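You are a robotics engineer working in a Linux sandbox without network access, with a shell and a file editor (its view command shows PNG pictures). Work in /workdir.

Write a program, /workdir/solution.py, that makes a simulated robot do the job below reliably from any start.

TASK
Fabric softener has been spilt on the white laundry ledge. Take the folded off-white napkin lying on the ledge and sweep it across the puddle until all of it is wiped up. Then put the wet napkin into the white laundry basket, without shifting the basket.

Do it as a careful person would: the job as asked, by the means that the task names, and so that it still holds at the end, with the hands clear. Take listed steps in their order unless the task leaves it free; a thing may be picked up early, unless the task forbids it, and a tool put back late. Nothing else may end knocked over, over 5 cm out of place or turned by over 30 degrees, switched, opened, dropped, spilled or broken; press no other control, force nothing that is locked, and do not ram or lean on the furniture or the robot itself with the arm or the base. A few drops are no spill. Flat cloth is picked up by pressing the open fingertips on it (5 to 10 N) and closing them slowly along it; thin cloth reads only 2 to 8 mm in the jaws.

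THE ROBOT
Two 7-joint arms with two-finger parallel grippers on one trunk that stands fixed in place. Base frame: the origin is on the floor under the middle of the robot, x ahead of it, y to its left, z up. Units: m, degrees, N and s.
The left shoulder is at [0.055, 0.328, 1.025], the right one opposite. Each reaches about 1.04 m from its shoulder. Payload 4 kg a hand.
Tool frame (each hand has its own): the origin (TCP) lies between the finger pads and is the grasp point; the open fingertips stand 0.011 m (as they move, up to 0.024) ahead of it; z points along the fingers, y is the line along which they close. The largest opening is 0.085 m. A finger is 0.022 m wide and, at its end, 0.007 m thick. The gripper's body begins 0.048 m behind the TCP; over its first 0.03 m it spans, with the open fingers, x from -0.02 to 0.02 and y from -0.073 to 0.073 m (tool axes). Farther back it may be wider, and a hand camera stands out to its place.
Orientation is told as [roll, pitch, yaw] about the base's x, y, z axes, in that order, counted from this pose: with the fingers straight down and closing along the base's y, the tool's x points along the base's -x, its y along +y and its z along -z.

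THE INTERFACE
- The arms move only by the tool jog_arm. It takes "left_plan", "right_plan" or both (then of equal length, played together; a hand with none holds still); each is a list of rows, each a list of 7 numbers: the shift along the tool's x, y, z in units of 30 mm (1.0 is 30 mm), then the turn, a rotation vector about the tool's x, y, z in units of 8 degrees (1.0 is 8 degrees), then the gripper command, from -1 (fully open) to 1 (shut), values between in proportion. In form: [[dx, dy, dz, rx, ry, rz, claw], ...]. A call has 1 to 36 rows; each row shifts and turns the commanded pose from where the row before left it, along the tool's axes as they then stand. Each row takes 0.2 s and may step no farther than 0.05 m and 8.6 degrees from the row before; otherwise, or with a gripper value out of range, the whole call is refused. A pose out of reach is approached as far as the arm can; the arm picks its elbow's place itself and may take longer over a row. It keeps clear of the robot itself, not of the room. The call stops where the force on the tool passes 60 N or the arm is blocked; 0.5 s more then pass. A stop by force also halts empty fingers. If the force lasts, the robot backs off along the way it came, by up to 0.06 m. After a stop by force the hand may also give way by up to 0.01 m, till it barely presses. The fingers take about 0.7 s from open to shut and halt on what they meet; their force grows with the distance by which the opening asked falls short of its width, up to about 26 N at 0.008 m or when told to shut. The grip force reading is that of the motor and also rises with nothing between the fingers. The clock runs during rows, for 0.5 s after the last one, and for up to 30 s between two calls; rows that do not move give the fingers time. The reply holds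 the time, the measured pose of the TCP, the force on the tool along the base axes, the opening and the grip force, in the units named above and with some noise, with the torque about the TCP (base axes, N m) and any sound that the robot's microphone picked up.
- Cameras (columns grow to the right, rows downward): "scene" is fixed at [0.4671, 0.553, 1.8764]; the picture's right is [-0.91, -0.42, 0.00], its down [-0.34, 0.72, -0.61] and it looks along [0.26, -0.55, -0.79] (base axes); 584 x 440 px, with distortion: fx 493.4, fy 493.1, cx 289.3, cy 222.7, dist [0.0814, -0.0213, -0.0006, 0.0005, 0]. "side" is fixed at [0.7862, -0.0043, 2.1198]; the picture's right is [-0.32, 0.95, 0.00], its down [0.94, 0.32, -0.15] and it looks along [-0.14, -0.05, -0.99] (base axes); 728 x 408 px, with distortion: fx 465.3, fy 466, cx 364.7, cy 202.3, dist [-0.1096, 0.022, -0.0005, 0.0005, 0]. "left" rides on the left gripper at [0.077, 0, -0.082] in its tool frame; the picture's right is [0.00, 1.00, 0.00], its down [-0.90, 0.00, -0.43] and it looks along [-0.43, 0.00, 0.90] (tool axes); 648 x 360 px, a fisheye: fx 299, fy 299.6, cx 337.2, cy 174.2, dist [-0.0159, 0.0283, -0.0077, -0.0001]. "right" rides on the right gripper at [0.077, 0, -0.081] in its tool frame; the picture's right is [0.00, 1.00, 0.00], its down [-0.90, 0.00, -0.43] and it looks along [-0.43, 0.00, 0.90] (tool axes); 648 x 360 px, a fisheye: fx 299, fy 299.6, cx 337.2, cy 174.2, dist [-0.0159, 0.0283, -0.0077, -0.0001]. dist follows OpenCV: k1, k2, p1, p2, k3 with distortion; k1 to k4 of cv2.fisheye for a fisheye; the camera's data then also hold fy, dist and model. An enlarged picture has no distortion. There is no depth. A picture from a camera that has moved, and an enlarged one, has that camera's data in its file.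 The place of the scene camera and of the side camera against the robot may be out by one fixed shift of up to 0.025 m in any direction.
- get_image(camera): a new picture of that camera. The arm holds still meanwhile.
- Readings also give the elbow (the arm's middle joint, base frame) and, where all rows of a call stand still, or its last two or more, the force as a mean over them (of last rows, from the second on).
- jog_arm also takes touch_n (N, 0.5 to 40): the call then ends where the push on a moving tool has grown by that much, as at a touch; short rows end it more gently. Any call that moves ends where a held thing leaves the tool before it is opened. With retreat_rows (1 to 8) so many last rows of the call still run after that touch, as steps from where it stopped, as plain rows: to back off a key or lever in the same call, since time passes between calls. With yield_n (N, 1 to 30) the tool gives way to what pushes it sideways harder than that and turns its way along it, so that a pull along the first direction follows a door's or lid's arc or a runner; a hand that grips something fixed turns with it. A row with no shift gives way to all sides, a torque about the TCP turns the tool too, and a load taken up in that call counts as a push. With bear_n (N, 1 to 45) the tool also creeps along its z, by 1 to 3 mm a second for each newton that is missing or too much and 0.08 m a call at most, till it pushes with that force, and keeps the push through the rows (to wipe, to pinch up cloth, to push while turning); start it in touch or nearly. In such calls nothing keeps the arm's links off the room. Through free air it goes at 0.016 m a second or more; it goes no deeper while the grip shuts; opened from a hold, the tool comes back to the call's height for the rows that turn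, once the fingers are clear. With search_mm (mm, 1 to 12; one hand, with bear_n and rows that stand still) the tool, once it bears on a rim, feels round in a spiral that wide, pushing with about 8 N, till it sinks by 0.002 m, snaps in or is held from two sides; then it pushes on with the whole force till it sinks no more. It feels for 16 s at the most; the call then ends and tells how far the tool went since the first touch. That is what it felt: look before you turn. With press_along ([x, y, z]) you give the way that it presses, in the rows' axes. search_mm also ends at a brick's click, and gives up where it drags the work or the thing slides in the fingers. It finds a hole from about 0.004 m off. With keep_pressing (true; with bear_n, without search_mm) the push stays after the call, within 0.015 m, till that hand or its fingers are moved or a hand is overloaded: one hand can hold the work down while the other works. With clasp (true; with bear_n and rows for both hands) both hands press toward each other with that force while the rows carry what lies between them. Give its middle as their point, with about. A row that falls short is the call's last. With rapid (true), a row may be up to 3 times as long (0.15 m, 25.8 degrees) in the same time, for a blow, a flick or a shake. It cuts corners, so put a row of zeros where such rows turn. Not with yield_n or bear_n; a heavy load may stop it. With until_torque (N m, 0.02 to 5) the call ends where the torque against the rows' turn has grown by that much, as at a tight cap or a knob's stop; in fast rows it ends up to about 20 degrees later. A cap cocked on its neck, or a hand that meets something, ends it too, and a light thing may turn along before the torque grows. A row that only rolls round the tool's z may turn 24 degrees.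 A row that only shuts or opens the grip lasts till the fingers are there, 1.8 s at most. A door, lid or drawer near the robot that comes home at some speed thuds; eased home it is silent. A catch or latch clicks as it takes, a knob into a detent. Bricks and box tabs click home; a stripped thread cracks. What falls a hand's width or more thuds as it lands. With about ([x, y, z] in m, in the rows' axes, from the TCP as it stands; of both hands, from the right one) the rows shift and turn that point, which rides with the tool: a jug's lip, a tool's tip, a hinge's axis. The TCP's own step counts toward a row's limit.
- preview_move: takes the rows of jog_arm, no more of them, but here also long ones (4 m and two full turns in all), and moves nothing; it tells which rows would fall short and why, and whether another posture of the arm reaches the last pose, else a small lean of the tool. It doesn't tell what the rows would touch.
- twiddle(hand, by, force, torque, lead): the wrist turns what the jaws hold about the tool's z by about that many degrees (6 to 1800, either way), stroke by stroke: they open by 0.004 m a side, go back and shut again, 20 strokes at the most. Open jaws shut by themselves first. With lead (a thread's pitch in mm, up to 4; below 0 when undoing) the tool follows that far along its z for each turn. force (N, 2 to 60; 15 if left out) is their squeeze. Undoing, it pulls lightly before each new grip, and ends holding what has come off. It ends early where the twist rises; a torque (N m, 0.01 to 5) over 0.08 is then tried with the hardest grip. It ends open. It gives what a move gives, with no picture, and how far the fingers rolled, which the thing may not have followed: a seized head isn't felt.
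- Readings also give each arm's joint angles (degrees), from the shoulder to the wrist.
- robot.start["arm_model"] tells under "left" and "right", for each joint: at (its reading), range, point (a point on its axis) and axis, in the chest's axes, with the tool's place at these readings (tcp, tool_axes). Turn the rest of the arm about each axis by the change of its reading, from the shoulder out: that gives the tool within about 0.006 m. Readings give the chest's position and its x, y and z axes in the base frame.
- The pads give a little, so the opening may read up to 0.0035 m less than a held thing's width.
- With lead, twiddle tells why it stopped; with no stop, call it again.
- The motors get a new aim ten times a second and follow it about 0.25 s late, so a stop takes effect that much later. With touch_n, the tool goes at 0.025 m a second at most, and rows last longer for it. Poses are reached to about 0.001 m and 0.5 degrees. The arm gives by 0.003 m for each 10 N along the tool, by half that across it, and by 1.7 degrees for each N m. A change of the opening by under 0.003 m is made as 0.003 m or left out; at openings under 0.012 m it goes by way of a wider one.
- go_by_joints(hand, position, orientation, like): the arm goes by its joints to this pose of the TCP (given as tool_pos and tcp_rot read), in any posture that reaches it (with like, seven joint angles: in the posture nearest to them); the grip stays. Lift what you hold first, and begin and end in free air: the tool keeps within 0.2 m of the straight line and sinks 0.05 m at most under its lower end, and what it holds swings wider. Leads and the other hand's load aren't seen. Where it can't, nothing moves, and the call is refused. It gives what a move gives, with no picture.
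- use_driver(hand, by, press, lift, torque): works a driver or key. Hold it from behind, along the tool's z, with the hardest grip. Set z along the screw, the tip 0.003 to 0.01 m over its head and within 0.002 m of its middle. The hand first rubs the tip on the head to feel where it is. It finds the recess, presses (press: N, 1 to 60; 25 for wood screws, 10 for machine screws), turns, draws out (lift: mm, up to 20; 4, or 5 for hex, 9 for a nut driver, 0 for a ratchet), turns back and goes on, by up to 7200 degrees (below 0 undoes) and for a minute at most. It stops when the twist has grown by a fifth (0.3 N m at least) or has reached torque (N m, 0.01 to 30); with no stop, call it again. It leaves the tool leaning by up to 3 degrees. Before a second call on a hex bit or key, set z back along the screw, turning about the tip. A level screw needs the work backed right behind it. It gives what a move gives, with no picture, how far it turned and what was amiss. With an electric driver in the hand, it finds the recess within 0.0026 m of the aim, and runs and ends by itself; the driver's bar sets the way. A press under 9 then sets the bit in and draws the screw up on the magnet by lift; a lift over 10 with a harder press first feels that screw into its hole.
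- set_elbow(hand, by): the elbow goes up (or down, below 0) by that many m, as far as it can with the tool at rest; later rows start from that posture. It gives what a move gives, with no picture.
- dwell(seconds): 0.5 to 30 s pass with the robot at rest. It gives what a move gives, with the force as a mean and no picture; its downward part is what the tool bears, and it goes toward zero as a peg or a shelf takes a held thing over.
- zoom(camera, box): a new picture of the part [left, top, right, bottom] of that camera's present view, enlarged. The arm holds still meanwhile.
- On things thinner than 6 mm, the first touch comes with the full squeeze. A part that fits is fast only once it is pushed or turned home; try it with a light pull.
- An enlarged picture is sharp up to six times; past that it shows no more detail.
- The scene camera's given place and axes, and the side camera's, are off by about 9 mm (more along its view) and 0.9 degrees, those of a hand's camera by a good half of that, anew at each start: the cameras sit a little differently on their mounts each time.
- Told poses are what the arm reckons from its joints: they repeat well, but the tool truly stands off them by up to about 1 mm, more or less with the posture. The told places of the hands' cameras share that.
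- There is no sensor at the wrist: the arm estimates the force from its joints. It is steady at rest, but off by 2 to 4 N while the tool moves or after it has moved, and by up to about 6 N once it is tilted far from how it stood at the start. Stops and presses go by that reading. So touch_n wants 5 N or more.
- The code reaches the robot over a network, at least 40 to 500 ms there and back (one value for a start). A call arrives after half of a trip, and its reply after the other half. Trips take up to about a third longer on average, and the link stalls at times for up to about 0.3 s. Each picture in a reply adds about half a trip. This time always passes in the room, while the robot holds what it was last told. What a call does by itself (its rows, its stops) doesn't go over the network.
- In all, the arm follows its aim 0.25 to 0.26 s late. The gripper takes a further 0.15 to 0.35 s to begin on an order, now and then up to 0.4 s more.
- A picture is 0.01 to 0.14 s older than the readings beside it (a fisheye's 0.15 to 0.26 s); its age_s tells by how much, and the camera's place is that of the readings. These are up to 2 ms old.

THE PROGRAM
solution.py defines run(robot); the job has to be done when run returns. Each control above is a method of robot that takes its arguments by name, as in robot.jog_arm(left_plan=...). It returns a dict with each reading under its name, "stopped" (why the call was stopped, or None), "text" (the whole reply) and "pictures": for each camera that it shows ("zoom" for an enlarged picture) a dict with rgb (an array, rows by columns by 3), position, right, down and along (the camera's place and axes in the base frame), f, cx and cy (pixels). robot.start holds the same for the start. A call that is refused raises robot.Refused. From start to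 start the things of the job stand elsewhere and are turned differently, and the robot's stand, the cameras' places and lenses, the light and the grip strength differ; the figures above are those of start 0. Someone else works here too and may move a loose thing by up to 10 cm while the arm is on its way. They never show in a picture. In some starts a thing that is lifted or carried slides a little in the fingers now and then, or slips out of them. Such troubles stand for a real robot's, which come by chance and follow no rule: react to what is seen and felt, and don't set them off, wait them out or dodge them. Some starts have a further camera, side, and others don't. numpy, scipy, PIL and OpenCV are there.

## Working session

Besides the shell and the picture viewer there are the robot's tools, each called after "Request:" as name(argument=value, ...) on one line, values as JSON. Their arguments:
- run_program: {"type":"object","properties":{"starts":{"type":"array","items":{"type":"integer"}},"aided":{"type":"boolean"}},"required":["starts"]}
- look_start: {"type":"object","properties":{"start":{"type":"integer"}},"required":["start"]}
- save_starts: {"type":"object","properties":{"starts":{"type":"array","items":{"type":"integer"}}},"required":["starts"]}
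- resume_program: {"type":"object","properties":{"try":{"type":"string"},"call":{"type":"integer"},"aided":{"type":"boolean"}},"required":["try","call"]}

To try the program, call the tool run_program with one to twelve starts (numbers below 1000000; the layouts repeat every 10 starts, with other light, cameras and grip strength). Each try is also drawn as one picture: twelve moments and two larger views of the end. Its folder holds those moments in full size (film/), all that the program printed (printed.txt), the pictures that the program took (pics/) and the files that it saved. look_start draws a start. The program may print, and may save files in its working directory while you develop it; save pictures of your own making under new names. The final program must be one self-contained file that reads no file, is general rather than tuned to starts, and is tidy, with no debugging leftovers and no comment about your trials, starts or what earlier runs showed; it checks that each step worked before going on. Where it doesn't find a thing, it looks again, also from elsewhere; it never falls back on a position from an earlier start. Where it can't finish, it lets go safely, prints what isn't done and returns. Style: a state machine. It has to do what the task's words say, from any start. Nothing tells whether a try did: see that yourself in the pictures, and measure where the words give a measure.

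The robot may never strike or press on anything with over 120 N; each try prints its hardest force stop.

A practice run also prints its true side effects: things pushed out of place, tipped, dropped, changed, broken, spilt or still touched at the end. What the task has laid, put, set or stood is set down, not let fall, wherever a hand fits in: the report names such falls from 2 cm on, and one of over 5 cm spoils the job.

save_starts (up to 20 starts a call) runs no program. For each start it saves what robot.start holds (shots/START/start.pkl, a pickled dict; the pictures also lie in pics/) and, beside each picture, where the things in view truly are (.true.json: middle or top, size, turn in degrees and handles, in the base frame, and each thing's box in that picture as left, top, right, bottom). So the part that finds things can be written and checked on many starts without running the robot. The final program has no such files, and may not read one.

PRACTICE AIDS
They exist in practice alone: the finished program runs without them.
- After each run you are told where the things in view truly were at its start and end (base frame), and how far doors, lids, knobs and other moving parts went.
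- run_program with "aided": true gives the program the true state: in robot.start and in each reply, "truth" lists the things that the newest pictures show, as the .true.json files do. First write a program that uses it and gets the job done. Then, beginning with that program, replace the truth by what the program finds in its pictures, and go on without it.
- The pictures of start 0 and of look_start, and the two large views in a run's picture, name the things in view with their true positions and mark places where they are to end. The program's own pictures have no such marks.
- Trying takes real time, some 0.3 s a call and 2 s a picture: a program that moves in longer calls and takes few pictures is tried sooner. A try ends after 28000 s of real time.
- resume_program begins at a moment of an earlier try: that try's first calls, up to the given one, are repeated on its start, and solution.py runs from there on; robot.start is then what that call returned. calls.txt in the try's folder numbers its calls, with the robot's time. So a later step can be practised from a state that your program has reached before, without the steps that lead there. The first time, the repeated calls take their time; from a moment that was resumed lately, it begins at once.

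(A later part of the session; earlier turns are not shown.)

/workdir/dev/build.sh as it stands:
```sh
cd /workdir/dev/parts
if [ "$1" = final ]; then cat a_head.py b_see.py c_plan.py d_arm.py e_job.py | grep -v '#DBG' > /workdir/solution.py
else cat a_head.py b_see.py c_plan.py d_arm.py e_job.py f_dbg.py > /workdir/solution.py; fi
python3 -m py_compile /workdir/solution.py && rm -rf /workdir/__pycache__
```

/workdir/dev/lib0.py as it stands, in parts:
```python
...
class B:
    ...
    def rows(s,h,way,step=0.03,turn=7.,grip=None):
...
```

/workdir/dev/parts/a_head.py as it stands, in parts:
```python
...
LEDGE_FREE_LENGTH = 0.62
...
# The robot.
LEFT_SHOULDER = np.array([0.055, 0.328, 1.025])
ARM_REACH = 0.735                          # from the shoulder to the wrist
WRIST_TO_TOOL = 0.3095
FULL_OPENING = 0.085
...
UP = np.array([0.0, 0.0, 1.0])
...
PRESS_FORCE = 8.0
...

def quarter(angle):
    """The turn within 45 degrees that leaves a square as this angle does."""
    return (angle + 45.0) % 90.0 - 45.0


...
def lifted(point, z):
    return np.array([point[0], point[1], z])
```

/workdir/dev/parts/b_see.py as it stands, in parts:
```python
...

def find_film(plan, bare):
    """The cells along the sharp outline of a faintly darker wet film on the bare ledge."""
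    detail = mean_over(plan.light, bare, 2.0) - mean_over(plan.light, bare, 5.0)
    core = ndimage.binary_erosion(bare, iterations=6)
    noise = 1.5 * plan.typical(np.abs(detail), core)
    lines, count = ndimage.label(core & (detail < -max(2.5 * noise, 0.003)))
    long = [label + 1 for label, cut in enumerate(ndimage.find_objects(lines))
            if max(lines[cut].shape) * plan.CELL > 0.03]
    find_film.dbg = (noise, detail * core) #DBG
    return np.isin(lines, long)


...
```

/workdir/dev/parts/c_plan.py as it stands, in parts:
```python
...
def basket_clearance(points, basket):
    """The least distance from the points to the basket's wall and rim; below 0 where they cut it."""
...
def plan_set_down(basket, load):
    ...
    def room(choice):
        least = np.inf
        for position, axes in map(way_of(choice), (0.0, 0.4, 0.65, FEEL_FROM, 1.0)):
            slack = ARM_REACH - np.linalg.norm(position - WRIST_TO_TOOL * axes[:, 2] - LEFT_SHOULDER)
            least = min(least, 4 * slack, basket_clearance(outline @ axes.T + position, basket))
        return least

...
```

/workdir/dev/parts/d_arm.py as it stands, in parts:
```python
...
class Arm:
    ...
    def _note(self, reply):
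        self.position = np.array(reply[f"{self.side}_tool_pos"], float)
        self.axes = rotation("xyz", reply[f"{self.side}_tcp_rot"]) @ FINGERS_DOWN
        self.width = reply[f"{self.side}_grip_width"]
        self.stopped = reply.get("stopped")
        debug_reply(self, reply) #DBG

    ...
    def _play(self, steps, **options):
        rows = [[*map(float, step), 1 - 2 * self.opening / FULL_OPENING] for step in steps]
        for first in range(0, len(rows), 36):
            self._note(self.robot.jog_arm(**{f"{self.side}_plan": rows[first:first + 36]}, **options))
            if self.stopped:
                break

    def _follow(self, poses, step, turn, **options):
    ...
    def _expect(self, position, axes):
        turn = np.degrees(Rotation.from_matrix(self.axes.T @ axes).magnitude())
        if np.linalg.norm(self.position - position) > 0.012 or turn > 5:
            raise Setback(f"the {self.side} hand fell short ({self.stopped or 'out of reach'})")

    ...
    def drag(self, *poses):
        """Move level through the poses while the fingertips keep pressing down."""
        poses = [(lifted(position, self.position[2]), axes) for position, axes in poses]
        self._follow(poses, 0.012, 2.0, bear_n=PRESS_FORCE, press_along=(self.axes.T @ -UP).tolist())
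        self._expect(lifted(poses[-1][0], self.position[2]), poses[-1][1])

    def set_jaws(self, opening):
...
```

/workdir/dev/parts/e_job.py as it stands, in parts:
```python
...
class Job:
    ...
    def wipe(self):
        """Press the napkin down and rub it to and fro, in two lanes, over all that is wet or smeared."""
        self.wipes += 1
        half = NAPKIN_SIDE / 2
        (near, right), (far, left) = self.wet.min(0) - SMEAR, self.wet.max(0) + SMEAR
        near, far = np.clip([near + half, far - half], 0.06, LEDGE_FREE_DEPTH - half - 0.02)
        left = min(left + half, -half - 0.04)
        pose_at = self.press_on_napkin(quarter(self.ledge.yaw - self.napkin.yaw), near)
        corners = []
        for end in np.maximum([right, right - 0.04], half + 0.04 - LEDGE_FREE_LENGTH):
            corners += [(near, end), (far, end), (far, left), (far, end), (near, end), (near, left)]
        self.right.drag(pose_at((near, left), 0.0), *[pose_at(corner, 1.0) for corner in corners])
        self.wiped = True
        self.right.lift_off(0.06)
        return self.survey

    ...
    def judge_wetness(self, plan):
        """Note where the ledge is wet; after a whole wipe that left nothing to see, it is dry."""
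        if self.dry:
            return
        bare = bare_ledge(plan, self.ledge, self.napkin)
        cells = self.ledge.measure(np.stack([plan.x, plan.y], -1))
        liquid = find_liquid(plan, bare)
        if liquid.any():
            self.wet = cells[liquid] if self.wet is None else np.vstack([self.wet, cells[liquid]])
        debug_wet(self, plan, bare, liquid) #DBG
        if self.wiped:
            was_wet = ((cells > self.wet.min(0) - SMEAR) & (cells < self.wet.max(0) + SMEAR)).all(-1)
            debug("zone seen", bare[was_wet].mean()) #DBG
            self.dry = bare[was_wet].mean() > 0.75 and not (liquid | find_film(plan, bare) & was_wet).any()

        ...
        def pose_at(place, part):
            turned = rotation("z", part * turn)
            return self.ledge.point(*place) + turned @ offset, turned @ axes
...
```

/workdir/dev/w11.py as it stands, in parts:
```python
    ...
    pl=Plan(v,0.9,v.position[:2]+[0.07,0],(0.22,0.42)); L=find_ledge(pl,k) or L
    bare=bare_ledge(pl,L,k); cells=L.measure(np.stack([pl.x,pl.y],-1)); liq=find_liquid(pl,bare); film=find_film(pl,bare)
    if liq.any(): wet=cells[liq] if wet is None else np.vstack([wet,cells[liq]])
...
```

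View /workdir/dev/o.png

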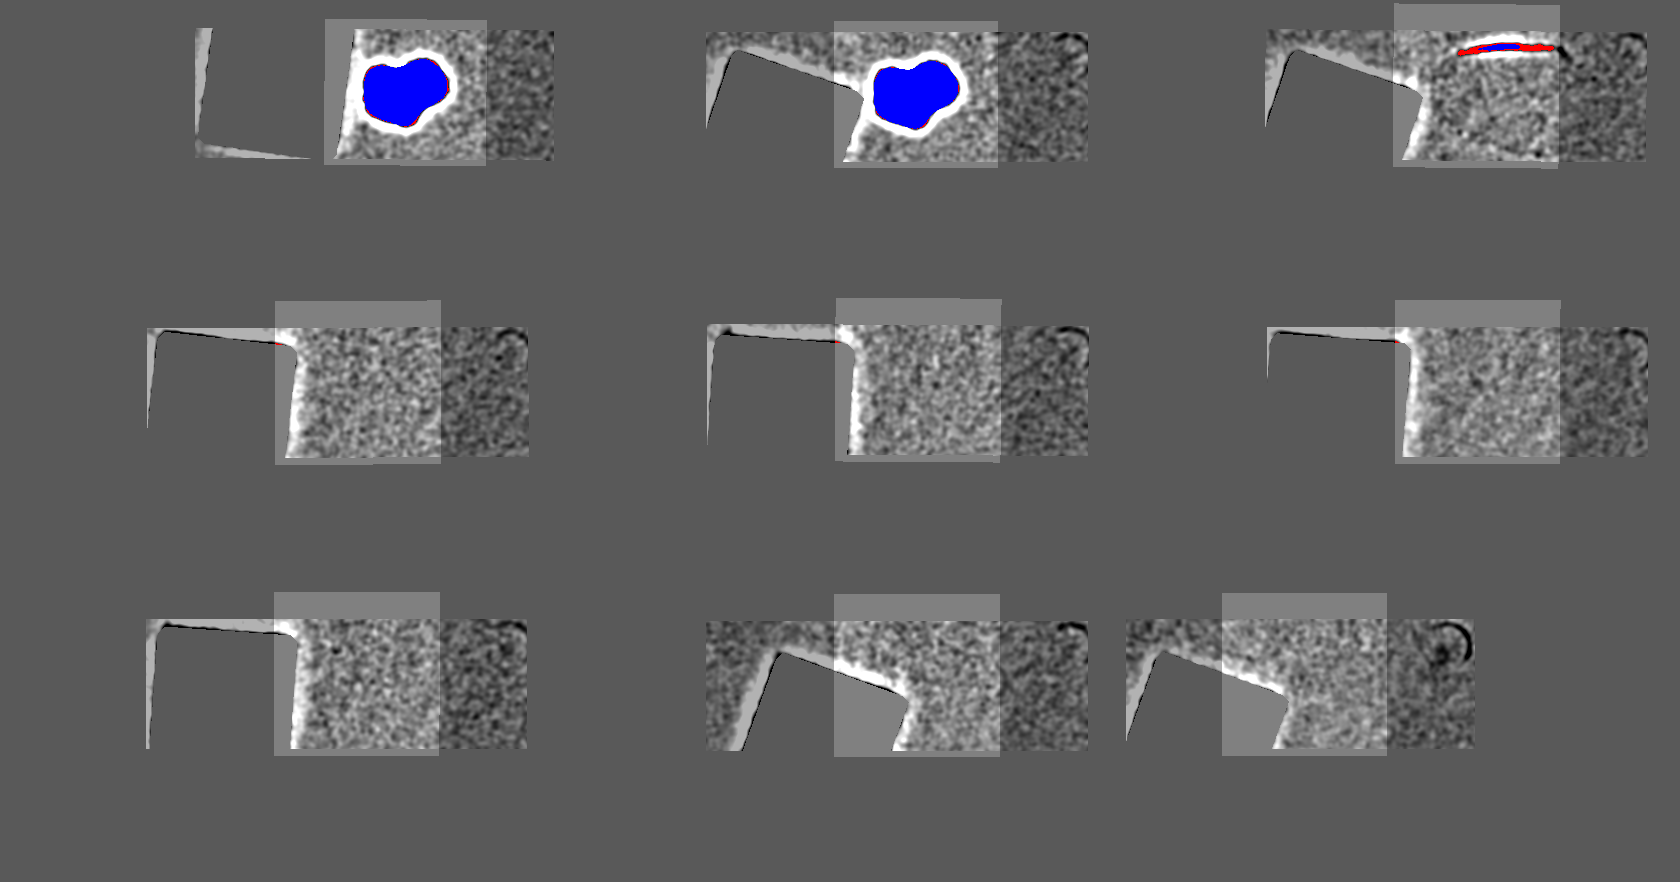

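View /workdir/dev/o1.png

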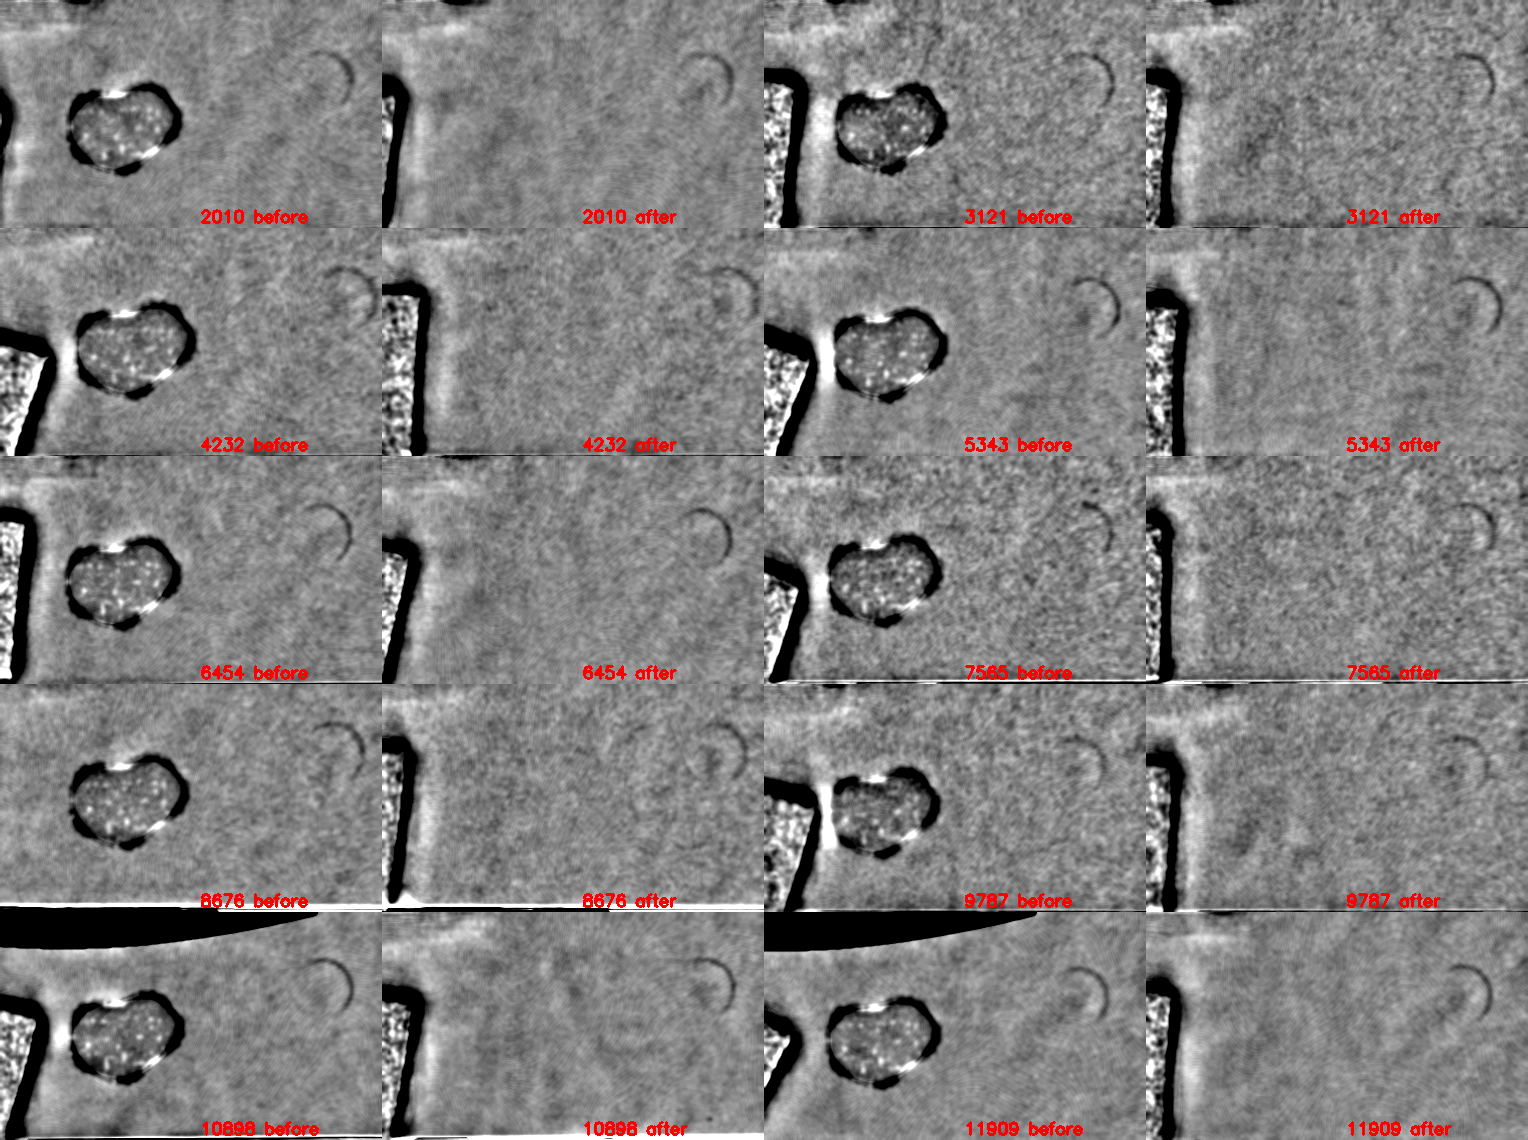

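```bash
cd /workdir/dev/parts; python3 - <<'E'
def sub(f,a,b):
    s=open(f).read(); assert s.count(a)==1,(f,a,s.count(a)); open(f,'w').write(s.replace(a,b))
J='e_job.py'; A='d_arm.py'
sub('a_head.py','''LEFT_SHOULDER = np.array([0.055, 0.328, 1.025])
''','''LEFT_SHOULDER = np.array([0.055, 0.328, 1.025])
RIGHT_SHOULDER = LEFT_SHOULDER * [1, -1, 1]
''')
sub('a_head.py','''def quarter(angle):''','''def spare_reach(shoulder, position, axes):
    """How much farther from its shoulder the wrist could go than it is in this pose of the tool."""
    return ARM_REACH - np.linalg.norm(position - WRIST_TO_TOOL * axes[:, 2] - shoulder)


def quarter(angle):''')
sub('c_plan.py','''            slack = ARM_REACH - np.linalg.norm(position - WRIST_TO_TOOL * axes[:, 2] - LEFT_SHOULDER)
            least = min(least, 4 * slack, basket_clearance(outline @ axes.T + position, basket))
''','''            least = min(least, 4 * spare_reach(LEFT_SHOULDER, position, axes),
                        basket_clearance(outline @ axes.T + position, basket))
''')
sub(A,'''            self._note(self.robot.jog_arm(**{f"{self.side}_plan": rows[first:first + 36]}, **options))
            if self.stopped:
                break
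''','''            reply = self.robot.jog_arm(**{f"{self.side}_plan": rows[first:first + 36]}, **options)
            self._note(reply)
            if self.stopped or "out of reach" in reply["text"]:
                break
''')
sub(A,'''        poses = [(lifted(position, self.position[2]), axes) for position, axes in poses]
        self._follow(poses, 0.012, 2.0, bear_n=PRESS_FORCE, press_along=(self.axes.T @ -UP).tolist())
        self._expect(lifted(poses[-1][0], self.position[2]), poses[-1][1])
''','''        for position, axes in poses:
            self._follow([(lifted(position, self.position[2]), axes)], 0.012, 2.0,
                         bear_n=PRESS_FORCE, press_along=(self.axes.T @ -UP).tolist())
            self._expect(lifted(position, self.position[2]), axes)
''')
sub(J,'''        corners = []
        for end in np.maximum([right, right - 0.04], half + 0.04 - LEDGE_FREE_LENGTH):
            corners +=''','''        in_reach = [end for end in np.arange(half + 0.04 - LEDGE_FREE_LENGTH, left, 0.005)
                    if spare_reach(RIGHT_SHOULDER, *pose_at((far, end), 1.0)) > 0.012]
        corners = []
        for end in np.maximum([right, right - 0.04], min(in_reach, default=left)):
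            corners +=''')
sub('b_see.py','''def find_film(plan, bare):
    """The cells along the sharp outline of a faintly darker wet film on the bare ledge."""''','''def find_film(plan, bare, zone):
    """The cells along the sharp outline of a faintly darker wet film in a zone of the bare ledge."""''')
sub('b_see.py','ndimage.label(core & (detail <','ndimage.label(core & zone & (detail <')
sub(J,'''not (liquid | find_film(plan, bare) & was_wet).any()''','''not (liquid | find_film(plan, bare, was_wet)).any()''')
sub('f_dbg.py','find_film(plan, bare)','find_film(plan, bare, bare)')
E
cd /workdir/dev; sed -i 's/film=find_film(pl,bare)$//; s/liq=find_liquid(pl,bare); $/liq=find_liquid(pl,bare)/' w11.py; sed -i 's/^    print(f\[-14:\].*/    film=find_film(pl,bare,zone); print(f[-14:-11],"L%d F%d z%.2f"%(liq.sum(),film.sum(),bare[zone].mean()),end=" | ")/' w11.py; for r in ../runs/021_* ../runs/018_*; do (echo "$(basename $r) $(python3 w11.py $(basename $r) 2>&1)") & done; wait; cd /workdir; sh dev/build.sh final; awk '{ if (length($0)>110) print FNR": "length($0) }' solution.py
```

```text
021_start10898 006 L3723 F1847 z0.92 | 017 L3696 F1877 z0.89 | 036 L106 F541 z0.81 | 059 L0 F0 z0.84 | 070 L0 F0 z0.70 | 084 L0 F0 z0.69 | 
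018_start322 006 L3567 F1840 z0.85 | 017 L3553 F1809 z0.88 | 036 L0 F469 z0.86 | 056 L0 F0 z0.90 | 067 L0 F0 z0.76 | 082 L0 F0 z0.75 | 
018_start766 006 L3415 F1857 z0.97 | 027 L3353 F1652 z0.84 | 047 L0 F462 z0.84 | 070 L0 F0 z0.92 | 081 L0 F0 z0.74 | 095 L0 F0 z0.70 | 
018_start211 006 L3751 F1550 z0.92 | 017 L3772 F1533 z0.89 | 038 L0 F373 z0.88 | 072 L0 F0 z0.94 | 083 L0 F0 z0.77 | 097 L0 F0 z0.77 | 
021_start8676 006 L3879 F1868 z0.98 | 017 L3866 F1847 z0.91 | 037 L0 F222 z0.92 | 069 L0 F0 z0.95 | 080 L0 F0 z0.79 | 094 L0 F0 z0.80 | 
021_start11909 006 L3636 F1813 z0.95 | 017 L3645 F1760 z0.89 | 037 L189 F625 z0.83 | 061 L0 F0 z0.83 | 072 L0 F0 z0.72 | 086 L0 F0 z0.71 | 
021_start5343 006 L3797 F1804 z0.93 | 017 L3882 F1775 z0.91 | 036 L70 F498 z0.82 | 059 L0 F0 z0.81 | 070 L0 F0 z0.73 | 084 L0 F0 z0.75 | 
021_start2010 006 L3687 F1916 z0.97 | 017 L3638 F1886 z0.89 | 036 L0 F545 z0.89 | 059 L0 F0 z0.95 | 070 L0 F0 z0.76 | 084 L0 F0 z0.75 | 
018_start1099 006 L3697 F1796 z0.95 | 017 L3684 F1700 z0.89 | 038 L166 F486 z0.82 | 061 L0 F0 z0.86 | 072 L0 F0 z0.71 | 086 L0 F0 z0.70 | 
018_start988 006 L3543 F1939 z0.91 | 018 L3580 F1817 z0.86 | 037 L0 F451 z0.85 | 060 L0 F0 z0.95 | 071 L0 F0 z0.75 | 085 L0 F0 z0.73 | 
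018_start655 006 L3859 F1650 z1.00 | 026 L3907 F1652 z0.96 | 037 L3921 F1604 z0.91 | 057 L307 F645 z0.85 | 081 L0 F0 z0.89 | 091 L0 F0 z0.74 | 106 L0 F0 z0.74 | 
021_start3121 006 L3587 F1711 z0.90 | 017 L3573 F1709 z0.89 | 037 L38 F446 z0.81 | 060 L0 F0 z0.85 | 071 L0 F0 z0.70 | 085 L0 F0 z0.69 | 
018_start100 006 L3543 F1799 z0.96 | 017 L3536 F1702 z0.86 | 037 L0 F423 z0.86 | 060 L0 F0 z0.92 | 071 L0 F0 z0.73 | 086 L0 F0 z0.70 | 
021_start9787 006 L3486 F1445 z0.76 | 017 L3525 F1557 z0.85 | 037 L0 F259 z0.85 | 060 L0 F0 z0.88 | 071 L0 F0 z0.75 | 085 L0 F0 z0.73 | 
018_start433 006 L3696 F1643 z0.92 | 026 L2705 F1632 z0.86 | 046 L0 F263 z0.84 | 069 L0 F0 z0.94 | 080 L0 F0 z0.76 | 094 L0 F0 z0.76 | 
018_start544 006 L3910 F1991 z0.94 | 026 L3963 F2079 z0.91 | 046 L0 F386 z0.90 | 069 L0 F0 z0.88 | 080 L0 F0 z0.79 | 094 L0 F0 z0.80 | 
021_start7565 006 L3770 F1739 z0.99 | 027 L3819 F1678 z0.91 | 047 L189 F579 z0.82 | 073 L0 F0 z0.64 | 094 L0 F0 z0.83 | 105 L0 F0 z0.71 | 119 L0 F0 z0.72 | 
021_start6454 006 L3691 F1859 z0.92 | 017 L3678 F1786 z0.88 | 036 L0 F479 z0.89 | 059 L0 F0 z0.94 | 070 L0 F0 z0.76 | 084 L0 F0 z0.77 | 
018_start877 006 L3662 F1574 z0.77 | 017 L3638 F1798 z0.87 | 028 L3657 F1818 z0.87 | 047 L0 F513 z0.88 | 070 L0 F0 z0.89 | 080 L0 F0 z0.76 | 095 L0 F0 z0.74 | 
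021_start4232 006 L4079 F1864 z0.89 | 017 L4156 F1949 z0.93 | 037 L184 F587 z0.83 | 060 L0 F0 z0.83 | 090 L0 F0 z0.83 | 109 L0 F0 z0.84 | 128 L0 F0 z0.81 | 137 L0 F0 z0.72 | 151 L0 F0 z0.74 | 
```

```bash
cd /workdir && cp solution.py dev/final_v3.py && wc -l solution.py && python3 -c "import ast;ast.parse(open('solution.py').read())" && ls; ls dev
```

```text
998 solution.py
dev
pics
runs
shots
solution.py
start0
build.sh
d9.py
e1.py
e10.py
e2.py
e3.py
e4.py
e5.py
e6.py
e7.py
e8.py
final_v1.py
final_v2.py
final_v3.py
geo.py
hand.py
inject.py
k2.py
k3.py
kin.py
last.sh
lib0.py
m_left_0.png
m_left_10.png
m_right_0.png
m_right_10.png
m_scene_0.png
m_scene_10.png
m_side_0.png
m_side_10.png
mont.py
o.png
o1.png
o2.png
parts
plan.py
show.py
stat.py
t1.py
t2.py
t3.py
v1.py
v2.py
v3.py
v4.py
v5.py
v6.py
v7.py
w1.py
w10.py
w11.py
w2.py
w3.py
w4.py
w5.py
w6.py
w7.py
w8.py
w9.py
```

```bash
cd /workdir && sed -n 1,420p solution.py
```

```text
"""Wipe the spilt softener off the ledge with the folded napkin, then lay the napkin in the basket.

The napkin is a stiff flat pad, so it is slid to the ledge's front edge and taken by its faces.
The right hand takes it, sweeps it across the puddle and wipes with it until the ledge looks dry.
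The left hand then takes it and sets it down on the basket's floor.
Units are metres, degrees and newtons; places are in the base frame.
"""
from collections import namedtuple
from itertools import product

import cv2
import numpy as np
from scipy import ndimage, optimize, signal
from scipy.spatial.transform import Rotation

# Sizes of the furniture and the things; their places are measured at run time.
LEDGE_HEIGHT = 0.90
LEDGE_FREE_DEPTH = 0.235                   # the strip before the things that stand on the ledge
LEDGE_FREE_LENGTH = 0.62
NAPKIN_SIDE = 0.164
NAPKIN_THICKNESS = 0.014
BASKET_FLOOR_HEIGHT = 0.938
BASKET_RIM_HEIGHT = 1.17
BASKET_FLOOR = np.array([0.120, 0.206])    # half-axes of the basket's rounded outlines
BASKET_MOUTH = np.array([0.173, 0.267])
BASKET_LIP = np.array([0.1906, 0.2833])
BASKET_SLOTS = np.array([0.166, 0.2587])   # where the slots end, under the solid top band
BASKET_SLOTS_HEIGHT = 1.138
BASKET_ROUNDNESS = 2.41

# The robot.
LEFT_SHOULDER = np.array([0.055, 0.328, 1.025])
RIGHT_SHOULDER = LEFT_SHOULDER * [1, -1, 1]
ARM_REACH = 0.735                          # from the shoulder to the wrist
WRIST_TO_TOOL = 0.3095
FULL_OPENING = 0.085
FINGERS_DOWN = np.diag([-1.0, 1.0, -1.0])
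UP = np.array([0.0, 0.0, 1.0])

# How the work is done.
PRESS_FORCE = 8.0
TOUCH_FORCE = 6.0
PRESS_TILT = 30.0
TAKE_OPENING = 0.03
RELEASE_OPENING = 0.05
NAPKIN_YAW = -20.0                         # offers the right hand a corner and the left hand a side
RIGHT_TAKE_HEADING = 30.0
RIGHT_TAKE_PLACE = (0.055, -0.15)          # of the napkin's middle: (inward, leftward) on the ledge
LEFT_TAKE_PLACE = (0.033, -0.21)
SMEAR = 0.06                               # how far the napkin may push liquid beyond the puddle
CARRY_HEIGHT = BASKET_RIM_HEIGHT + 0.125
FREE_HEIGHT = BASKET_RIM_HEIGHT + 0.075
ENTRY_PITCH = 28.0
FEEL_FROM = 0.88                           # the part of the way into the basket that is made unfelt

Napkin = namedtuple("Napkin", "centre yaw")
Basket = namedtuple("Basket", "centre yaw")


# ---------------------------------------------------------------- geometry

def rotation(axes, angles):
    return Rotation.from_euler(axes, angles, degrees=True).as_matrix()


def direction(heading):
    return np.array([np.cos(np.radians(heading)), np.sin(np.radians(heading)), 0.0])


def leaning(tilt, heading=0.0):
    """Tool axes: fingers down, tilted toward the heading, side by side, with the camera on top."""
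    return rotation("yz", [-tilt, heading]) @ np.diag([1.0, -1.0, -1.0])


def level(heading, pitch=0.0):
    """Tool axes: fingers along the heading, pitched down, one over the other, camera on the right."""
    return rotation("yz", [pitch, heading]) @ np.array([[0.0, 0, 1], [-1, 0, 0], [0, -1, 0]])


def spare_reach(shoulder, position, axes):
    """How much farther from its shoulder the wrist could go than it is in this pose of the tool."""
    return ARM_REACH - np.linalg.norm(position - WRIST_TO_TOOL * axes[:, 2] - shoulder)


def quarter(angle):
    """The turn within 45 degrees that leaves a square as this angle does."""
    return (angle + 45.0) % 90.0 - 45.0


def box_points(*sides):
    return np.array(list(product(*sides)), float)


def lifted(point, z):
    return np.array([point[0], point[1], z])


# ---------------------------------------------------------------- seeing

def blur(image, sigma):
    return cv2.GaussianBlur(image, (0, 0), sigma)


def ramp(value, zero, one):
    """0 at `zero`, 1 at `one`, and never beyond -1 or 1."""
    return np.clip((value - zero) / (one - zero), -1.0, 1.0)


class View:
    """A picture from a hand's fisheye camera, with the pixels that the hand itself hides."""

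    def __init__(self, picture, tool_position, tool_axes, opening, load=None):
        self.picture = picture
        self.tool_axes = tool_axes
        self.position = np.array(picture["position"], float)
        self.axes = np.array([picture[key] for key in ("right", "down", "along")], float)
        self.log = np.log(picture["rgb"].astype(np.float32) + 8.0)
        height, width = self.log.shape[:2]
        rows, columns = np.mgrid[:height, :width]
        hidden = np.hypot(columns - picture["cx"], rows - picture["cy"]) > 1.03 * picture["f"]
        hidden[:2] = hidden[-2:] = hidden[:, :2] = hidden[:, -2:] = True
        hidden = hidden.astype(np.uint8)
        pad = opening / 2
        finger = [box_points((-0.016, 0.016), (pad - 0.007, pad + 0.02), (-0.03, 0.015)),
                  box_points((-0.022, 0.022), (pad - 0.012, pad + 0.036), (-0.07, -0.026))]
        parts = finger + [part * [1, -1, 1] for part in finger] + ([] if load is None else [load])
        for part in parts:
            outline = self.pixels(part @ tool_axes.T + tool_position)
            cv2.fillConvexPoly(hidden, cv2.convexHull(outline.astype(np.int32)), 1)
        self.free = 1.0 - hidden.astype(np.float32)

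    def pixels(self, points, mount=None):
        """Where points fall in the picture; `mount` is the camera's shift and turn on the tool."""
        position, axes = self.position, self.axes
        if mount is not None:
            position = position + self.tool_axes @ mount[:3]
            axes = axes @ Rotation.from_rotvec(self.tool_axes @ mount[3:]).as_matrix().T
        x, y, z = np.moveaxis((points - position) @ axes.T, -1, 0)
        radius = np.hypot(x, y) + 1e-9
        angle = np.arctan2(radius, z)
        scale = angle * np.polyval([*self.picture["dist"][::-1], 1.0], angle ** 2) / radius
        return np.stack([self.picture["cx"] + self.picture["f"] * x * scale,
                         self.picture["cy"] + self.picture["fy"] * y * scale], -1)


def sample(image, pixels):
    return ndimage.map_coordinates(image, [pixels[..., 1], pixels[..., 0]], order=1, output=np.float32)


class Plan:
    """A view redrawn from above on a level plane; its rows follow x and its columns y."""

    CELL = 0.0015

    def __init__(self, view, z, centre, half_size):
        self.xs, self.ys = (np.arange(c - h, c + h, self.CELL) for c, h in zip(centre, half_size))
        self.x, self.y = np.meshgrid(self.xs, self.ys, indexing="ij")
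        points = np.stack([self.x, self.y, np.full_like(self.x, z)], -1)
        self.distance = np.linalg.norm(points - view.position, axis=-1)
        pixels = view.pixels(points).astype(np.float32)
        pixels_per_cell = self.CELL * view.picture["f"] / (view.position[2] - z)
        log = cv2.remap(blur(view.log, 0.35 * pixels_per_cell), pixels, None, cv2.INTER_LINEAR,
                        borderMode=cv2.BORDER_REPLICATE)
        self.seen = cv2.remap(view.free, pixels, None, cv2.INTER_LINEAR) > 0.99
        self.light = log.mean(2)
        self.yellow = blur((log[..., 0] + log[..., 1]) / 2 - log[..., 2], 1.0)
        self.grain = self._grain()
        self.bright = self.seen & (blur(self.light, 2) > self.typical(self.light, self.seen, 75) - 1.0)

    def _grain(self):
        """The logarithm of fine speckle; edges and lines do not count."""
        speckle = blur(self.light, 0.8) - blur(self.light, 2.0)
        gx, gy = np.gradient(speckle)
        xx, xy, yy = blur(gx * gx, 2.5), blur(gx * gy, 2.5), blur(gy * gy, 2.5)
        return 0.5 * np.log(np.maximum((xx + yy) / 2 - np.hypot((xx - yy) / 2, xy), 1e-8))

    @staticmethod
    def typical(values, where, percentile=50):
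        return np.percentile(values[where], percentile) if where.any() else 0.0

    def at(self, image, points, stride=1):
        """Values at base-frame points of an image that holds every `stride`th cell."""
        cells = (points[..., :2] - [self.xs[0], self.ys[0]]) / (stride * self.CELL)
        return sample(image, cells[..., ::-1])

    def beyond_square(self, napkin):
        """How far each cell lies outside the napkin's outline (below 0 inside it)."""
        offset = np.stack([self.x, self.y], -1) - napkin.centre[:2]
        return np.abs(offset @ rotation("z", napkin.yaw)[:2, :2]).max(-1) - NAPKIN_SIDE / 2


def cloth_map(plan):
    """From 1 where a cell looks like the speckled off-white napkin to -1 where it does not."""
    smooth = plan.typical(plan.grain, plan.bright, 25)
    plain = plan.bright & (plan.grain < smooth + 0.2)
    threshold = np.maximum(smooth + 0.4, np.log(np.interp(plan.distance, [0.22, 0.42], [0.004, 0.002])))
    tint = blur(plan.yellow, 1.5) - plan.typical(plan.yellow, plain, 30)
    bluest = np.interp(plan.distance, [0.18, 0.23], [-0.07, -0.005])     # the hand's shadow is bluish
    cloth = np.minimum.reduce([ramp(plan.grain, threshold, threshold + 0.2),
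                               ramp(plan.grain, np.log(0.03), np.log(0.02)),
                               ramp(tint, bluest, bluest + 0.015), ramp(tint, 0.16, 0.12),
                               np.where(plan.bright, 1.0, -1.0)])
    return np.where(plan.seen, cloth, 0.0)


def outline_strength(plan, squares):
    """From 0 to 1, how sharply tint or light change across each square (x, y, yaw, side)."""
    turn = np.radians(squares[:, 2, None, None] + [[0], [90], [180], [270]])
    normal = np.stack([np.cos(turn), np.sin(turn)], -1)
    along = np.roll(normal, 1, 1) * np.linspace(-0.42, 0.42, 24)[:, None] * NAPKIN_SIDE
    outline = squares[:, None, None, :2] + normal * squares[:, None, None, 3:] / 2 + along
    inner, outer = outline - 0.0025 * normal, outline + 0.0025 * normal
    tint = plan.at(plan.yellow, inner) - plan.at(plan.yellow, outer)
    shade = plan.at(plan.light, inner) - plan.at(plan.light, outer)
    visible = plan.at(plan.seen, inner) * plan.at(plan.seen, outer) > 0.99
    return np.where(visible, np.tanh(np.hypot(tint / 0.03, shade / 0.3)), 0.25).mean((1, 2))


def find_napkin(plan, least_outline=0.35):
    """The napkin's middle and turn, or None: a speckled square, then fitted to its four edges."""
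    cloth = cloth_map(plan)
    coarse = blur(cloth, 1.0)[::3, ::3]
    reach = np.arange(-32, 33) * 3 * plan.CELL
    grid = np.stack(np.meshgrid(reach, reach, indexing="ij"), -1)
    side = NAPKIN_SIDE + 0.004    # with its contact shadow
    candidates = []
    for yaw in range(-45, 45, 3):
        beyond = np.abs(grid @ rotation("z", yaw)[:2, :2]).max(-1) - NAPKIN_SIDE / 2
        inside, around = beyond < 0, (beyond > 0.004) & (beyond < 0.02)
        kernel = inside / inside.sum() - 0.5 * around / around.sum()
        likeness = signal.fftconvolve(coarse, kernel, "same")
        i, j = np.unravel_index(likeness.argmax(), likeness.shape)
        square = np.array([plan.xs[3 * i], plan.ys[3 * j], yaw, side])
        for heading in (yaw, yaw + 90):
            squares = square + np.outer(np.arange(-0.03, 0.031, 0.002), [*direction(heading), 0])
            scores = outline_strength(plan, squares) + plan.at(likeness, squares, 3)
            square = squares[scores.argmax()]
        candidates.append((scores.max(), square))

    square = max(candidates, key=lambda candidate: candidate[0])[1]
    for shift, turn in ((0.003, 1.5), (0.003, 1.5), (0.001, 0.5), (0.001, 0.5)):
        squares = square + box_points(*[(-1, 0, 1)] * 4) * [shift, shift, turn, shift]
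        strengths = outline_strength(plan, squares)
        square = squares[(strengths - 400 * (squares[:, 3] - side) ** 2).argmax()]

    napkin = Napkin(lifted(square, 0.0), quarter(square[2]))
    inside = (plan.beyond_square(napkin) < -0.008) & plan.seen
    share_seen = inside.sum() * plan.CELL ** 2 / (NAPKIN_SIDE - 0.016) ** 2
    if share_seen < 0.4 or cloth[inside].mean() < 0.3 or strengths.max() < least_outline:
        return None
    return napkin


class Ledge:
    """The ledge's own frame, from the corner where its front edge meets the washer."""

    def __init__(self, corner, yaw):
        self.corner, self.yaw = np.array(corner[:2]), yaw
        self.axes = rotation("z", yaw)[:2, :2]

    def point(self, inward, leftward, z=0.0):
        return lifted(self.corner + self.axes @ [inward, leftward], z)

    def measure(self, points):
        """(inward, leftward) of base-frame points."""
        return (points[..., :2] - self.corner) @ self.axes


def find_ledge(plan, napkin):
    """The front edge, where the dark floor ends, and the left end, where the cream washer begins."""
    clear = plan.seen if napkin is None else plan.seen & (plan.beyond_square(napkin) > 0.008)
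    light = blur(plan.light, 1.0)
    dark = (light < plan.typical(light, plan.seen, 75) - 0.5).astype(np.float32)
    floor_before = np.roll(ndimage.uniform_filter1d(dark, 11, axis=0), 8, 0) > 0.7
    top_behind = np.roll(ndimage.uniform_filter1d(dark, 41, axis=0), -23, 0) < 0.05
    step = np.where(clear & floor_before & top_behind, np.gradient(light, axis=0), 0.0)
    found = step.max(0) > 0.08
    xs, ys = plan.xs[step.argmax(0)][found], plan.ys[found]
    if len(xs) < 60:
        return None
    lines = [(slope, x) for slope in np.linspace(-0.1, 0.1, 21) for x in (xs - slope * ys)[::5]]
    on_line = max((np.abs(xs - slope * ys - x) < 0.002 for slope, x in lines), key=np.sum)
    if on_line.sum() < 60:
        return None
    slope, x0 = np.polyfit(ys[on_line], xs[on_line], 1)
    edge = Ledge([x0, 0.0], -np.degrees(np.arctan(slope)))

    leftward = np.arange(ys[on_line].max() + 0.03, plan.ys[-1] - 0.02, plan.CELL)
    if len(leftward) == 0:
        return None
    across = np.stack(np.meshgrid(np.arange(0.01, 0.22, 0.005), leftward), -1) @ edge.axes.T + edge.corner
    left, right = across + 0.009 * edge.axes[:, 1], across - 0.009 * edge.axes[:, 1]
    cream = ndimage.uniform_filter1d(blur(plan.yellow / 0.03 + plan.light / 0.4, 1.0), 7, axis=1)
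    usable = ndimage.minimum_filter1d(clear, 7, axis=1).astype(np.float32)
    visible = plan.at(usable, left) * plan.at(usable, right)
    rise = np.tanh((plan.at(cream, left) - plan.at(cream, right)) / 2)
    score = (rise * visible).sum(1) / (visible.sum(1) + 8)
    if score.max() < 0.2:
        return None
    return Ledge(edge.point(0.0, leftward[score.argmax()]), edge.yaw)


def bare_ledge(plan, ledge, napkin):
    """The cells that show the free front strip of the ledge."""
    inward, leftward = np.moveaxis(ledge.measure(np.stack([plan.x, plan.y], -1)), -1, 0)
    bare = (plan.bright & (inward > 0.012) & (inward < LEDGE_FREE_DEPTH - 0.01)
            & (leftward < -0.03) & (leftward > -LEDGE_FREE_LENGTH))
    return bare if napkin is None else bare & (plan.beyond_square(napkin) > 0.014)


def mean_over(values, where, sigma):
    weight = where.astype(np.float32)
    return blur(values * weight, sigma) / (blur(weight, sigma) + 1e-6)


def find_liquid(plan, bare):
    """The cells of bluish, sharply outlined patches on the bare ledge."""
    dry = bare & (plan.yellow > plan.typical(plan.yellow, bare) - 0.03)
    blue = mean_over(plan.yellow, dry, 20) - mean_over(plan.yellow, bare, 1.2)
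    patches, count = ndimage.label(bare & (blue > 0.03))
    liquid = np.zeros_like(bare)
    for label in range(1, count + 1):
        patch = patches == label
        if patch.sum() < 12:
            continue
        inner = patch & ~ndimage.binary_erosion(patch, iterations=4)
        outer = ~patch & ndimage.binary_dilation(patch, iterations=4)
        if bare[outer].mean() > 0.4 and np.median(blue[inner]) - np.median(blue[outer & bare]) > 0.022:
            liquid |= patch
    return liquid


def find_film(plan, bare, zone):
    """The cells along the sharp outline of a faintly darker wet film in a zone of the bare ledge."""
    detail = mean_over(plan.light, bare, 2.0) - mean_over(plan.light, bare, 5.0)
    core = ndimage.binary_erosion(bare, iterations=6)
    noise = 1.5 * plan.typical(np.abs(detail), core)
    lines, count = ndimage.label(core & zone & (detail < -max(2.5 * noise, 0.003)))
    long = [label + 1 for label, cut in enumerate(ndimage.find_objects(lines))
            if max(lines[cut].shape) * plan.CELL > 0.03]
    return np.isin(lines, long)


def basket_outline(half_axes, z, count=120):
    """A level ring of the basket in its own frame."""
    angle = np.linspace(0, 2 * np.pi, count, endpoint=False)
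    unit = np.stack([np.cos(angle), np.sin(angle)], -1)
    unit /= np.linalg.norm(unit, ord=BASKET_ROUNDNESS, axis=1, keepdims=True)
    return np.column_stack([unit * half_axes, np.full(count, z)])


def in_room(points, basket):
    return points @ rotation("z", basket.yaw).T + basket.centre


def basket_guesses(view, near, mount):
    """Rough places, the likeliest first, where the top band is light and the floor's outline dark."""
    light = blur(view.log.mean(2), 2.5)
    band = basket_outline(BASKET_MOUTH, 1.16, 48)
    lighter = np.stack([band, band, basket_outline(BASKET_FLOOR - 0.03, BASKET_FLOOR_HEIGHT, 48)])
    darker = np.stack([basket_outline(BASKET_LIP + 0.015, BASKET_RIM_HEIGHT, 48),
                       basket_outline(BASKET_SLOTS - 0.004, BASKET_SLOTS_HEIGHT - 0.018, 48),
                       basket_outline(BASKET_FLOOR, BASKET_FLOOR_HEIGHT, 48)])
    reach = np.arange(-0.14, 0.141, 0.01)
    places = box_points(reach, reach, [0.0]) + lifted(near, 0.0)
    guesses = []
    for yaw in range(-20, 21, 5):
        rings = np.stack([lighter, darker]) @ rotation("z", yaw).T
        pixels = view.pixels(rings + places[:, None, None, None], mount)
        values, visible = sample(light, pixels), sample(view.free, pixels).prod(1)
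        contrast = np.tanh((values[:, 0] - values[:, 1]) / [[0.4], [0.4], [0.15]])
        score = (contrast * visible).sum((1, 2)) / (visible.sum((1, 2)) + 30)
        guesses.append((score.max(), Basket(places[score.argmax()], yaw)))
    return [guess for _, guess in sorted(guesses, key=lambda entry: -entry[0])]


def basket_marks(view, basket, mount, window):
    """Where the lip, the slots' upper ends and the floor's outline are seen near their expected places.

    Returns the points in the basket's frame, their pixels, the pixels' normals and the number sought.
    """
    light = blur(view.log.mean(2), 0.8)
    steps = np.arange(-window, window + 0.1, 0.5)
    marks, sought = [], 0
    for half_axes, z, kind in ((BASKET_LIP, BASKET_RIM_HEIGHT, "darkens"),
                               (BASKET_SLOTS, BASKET_SLOTS_HEIGHT, "brightens"),
                               (BASKET_FLOOR, BASKET_FLOOR_HEIGHT, "dark line")):
        ring = basket_outline(half_axes, z)
        pixels = view.pixels(in_room(ring, basket), mount)
        normals = (np.roll(pixels, -1, 0) - np.roll(pixels, 1, 0))[:, ::-1] * [1, -1]
        outward = view.pixels(in_room(ring * [1.02, 1.02, 1], basket), mount) - pixels
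        normals *= (np.sign((normals * outward).sum(1)) / np.linalg.norm(normals, axis=1))[:, None]
        wide = np.arange(-window - 4, window + 4.1, 0.5)
        probes = pixels[:, None] + normals[:, None] * wide[:, None]
        profile = ndimage.gaussian_filter1d(sample(light, probes), 1.0, axis=0, mode="wrap")
        if kind == "dark line":
            response = 16 * ndimage.gaussian_filter1d(profile, 3, axis=1, order=2)
        else:
            response = np.gradient(profile, axis=1) * (1 if kind == "brightens" else -0.5)
        response = response[:, 8:-8]
        side = ring[:, 0] / half_axes[0]
        visible = (sample(view.free, probes).min(1) > 0.99) & (
            np.abs(side) > 0.3 if kind == "darkens" else side > -0.2)
        peak = response.argmax(1)
        good = visible & (response.max(1) > 0.009) & (peak > 0) & (peak < len(steps) - 1)
        marks.append((ring[good], (pixels + normals * steps[peak, None])[good], normals[good]))
        sought += visible.sum()
    return (*(np.vstack(part) for part in zip(*marks)), sought)


def fit_basket(views, basket, mount, mount_slack):
    """Fit the basket's place, and the camera's seat on the tool within its slack, to the views.

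    Returns the basket, or None where the outlines do not match, and the camera's seat.
    """
    slack = mount_slack * np.array([1, 1, 1, 1.8, 1.8, 1.8])

    def unpack(values):
        return Basket(lifted(values, 0.0), np.degrees(values[2])), mount + values[3:] * slack
```

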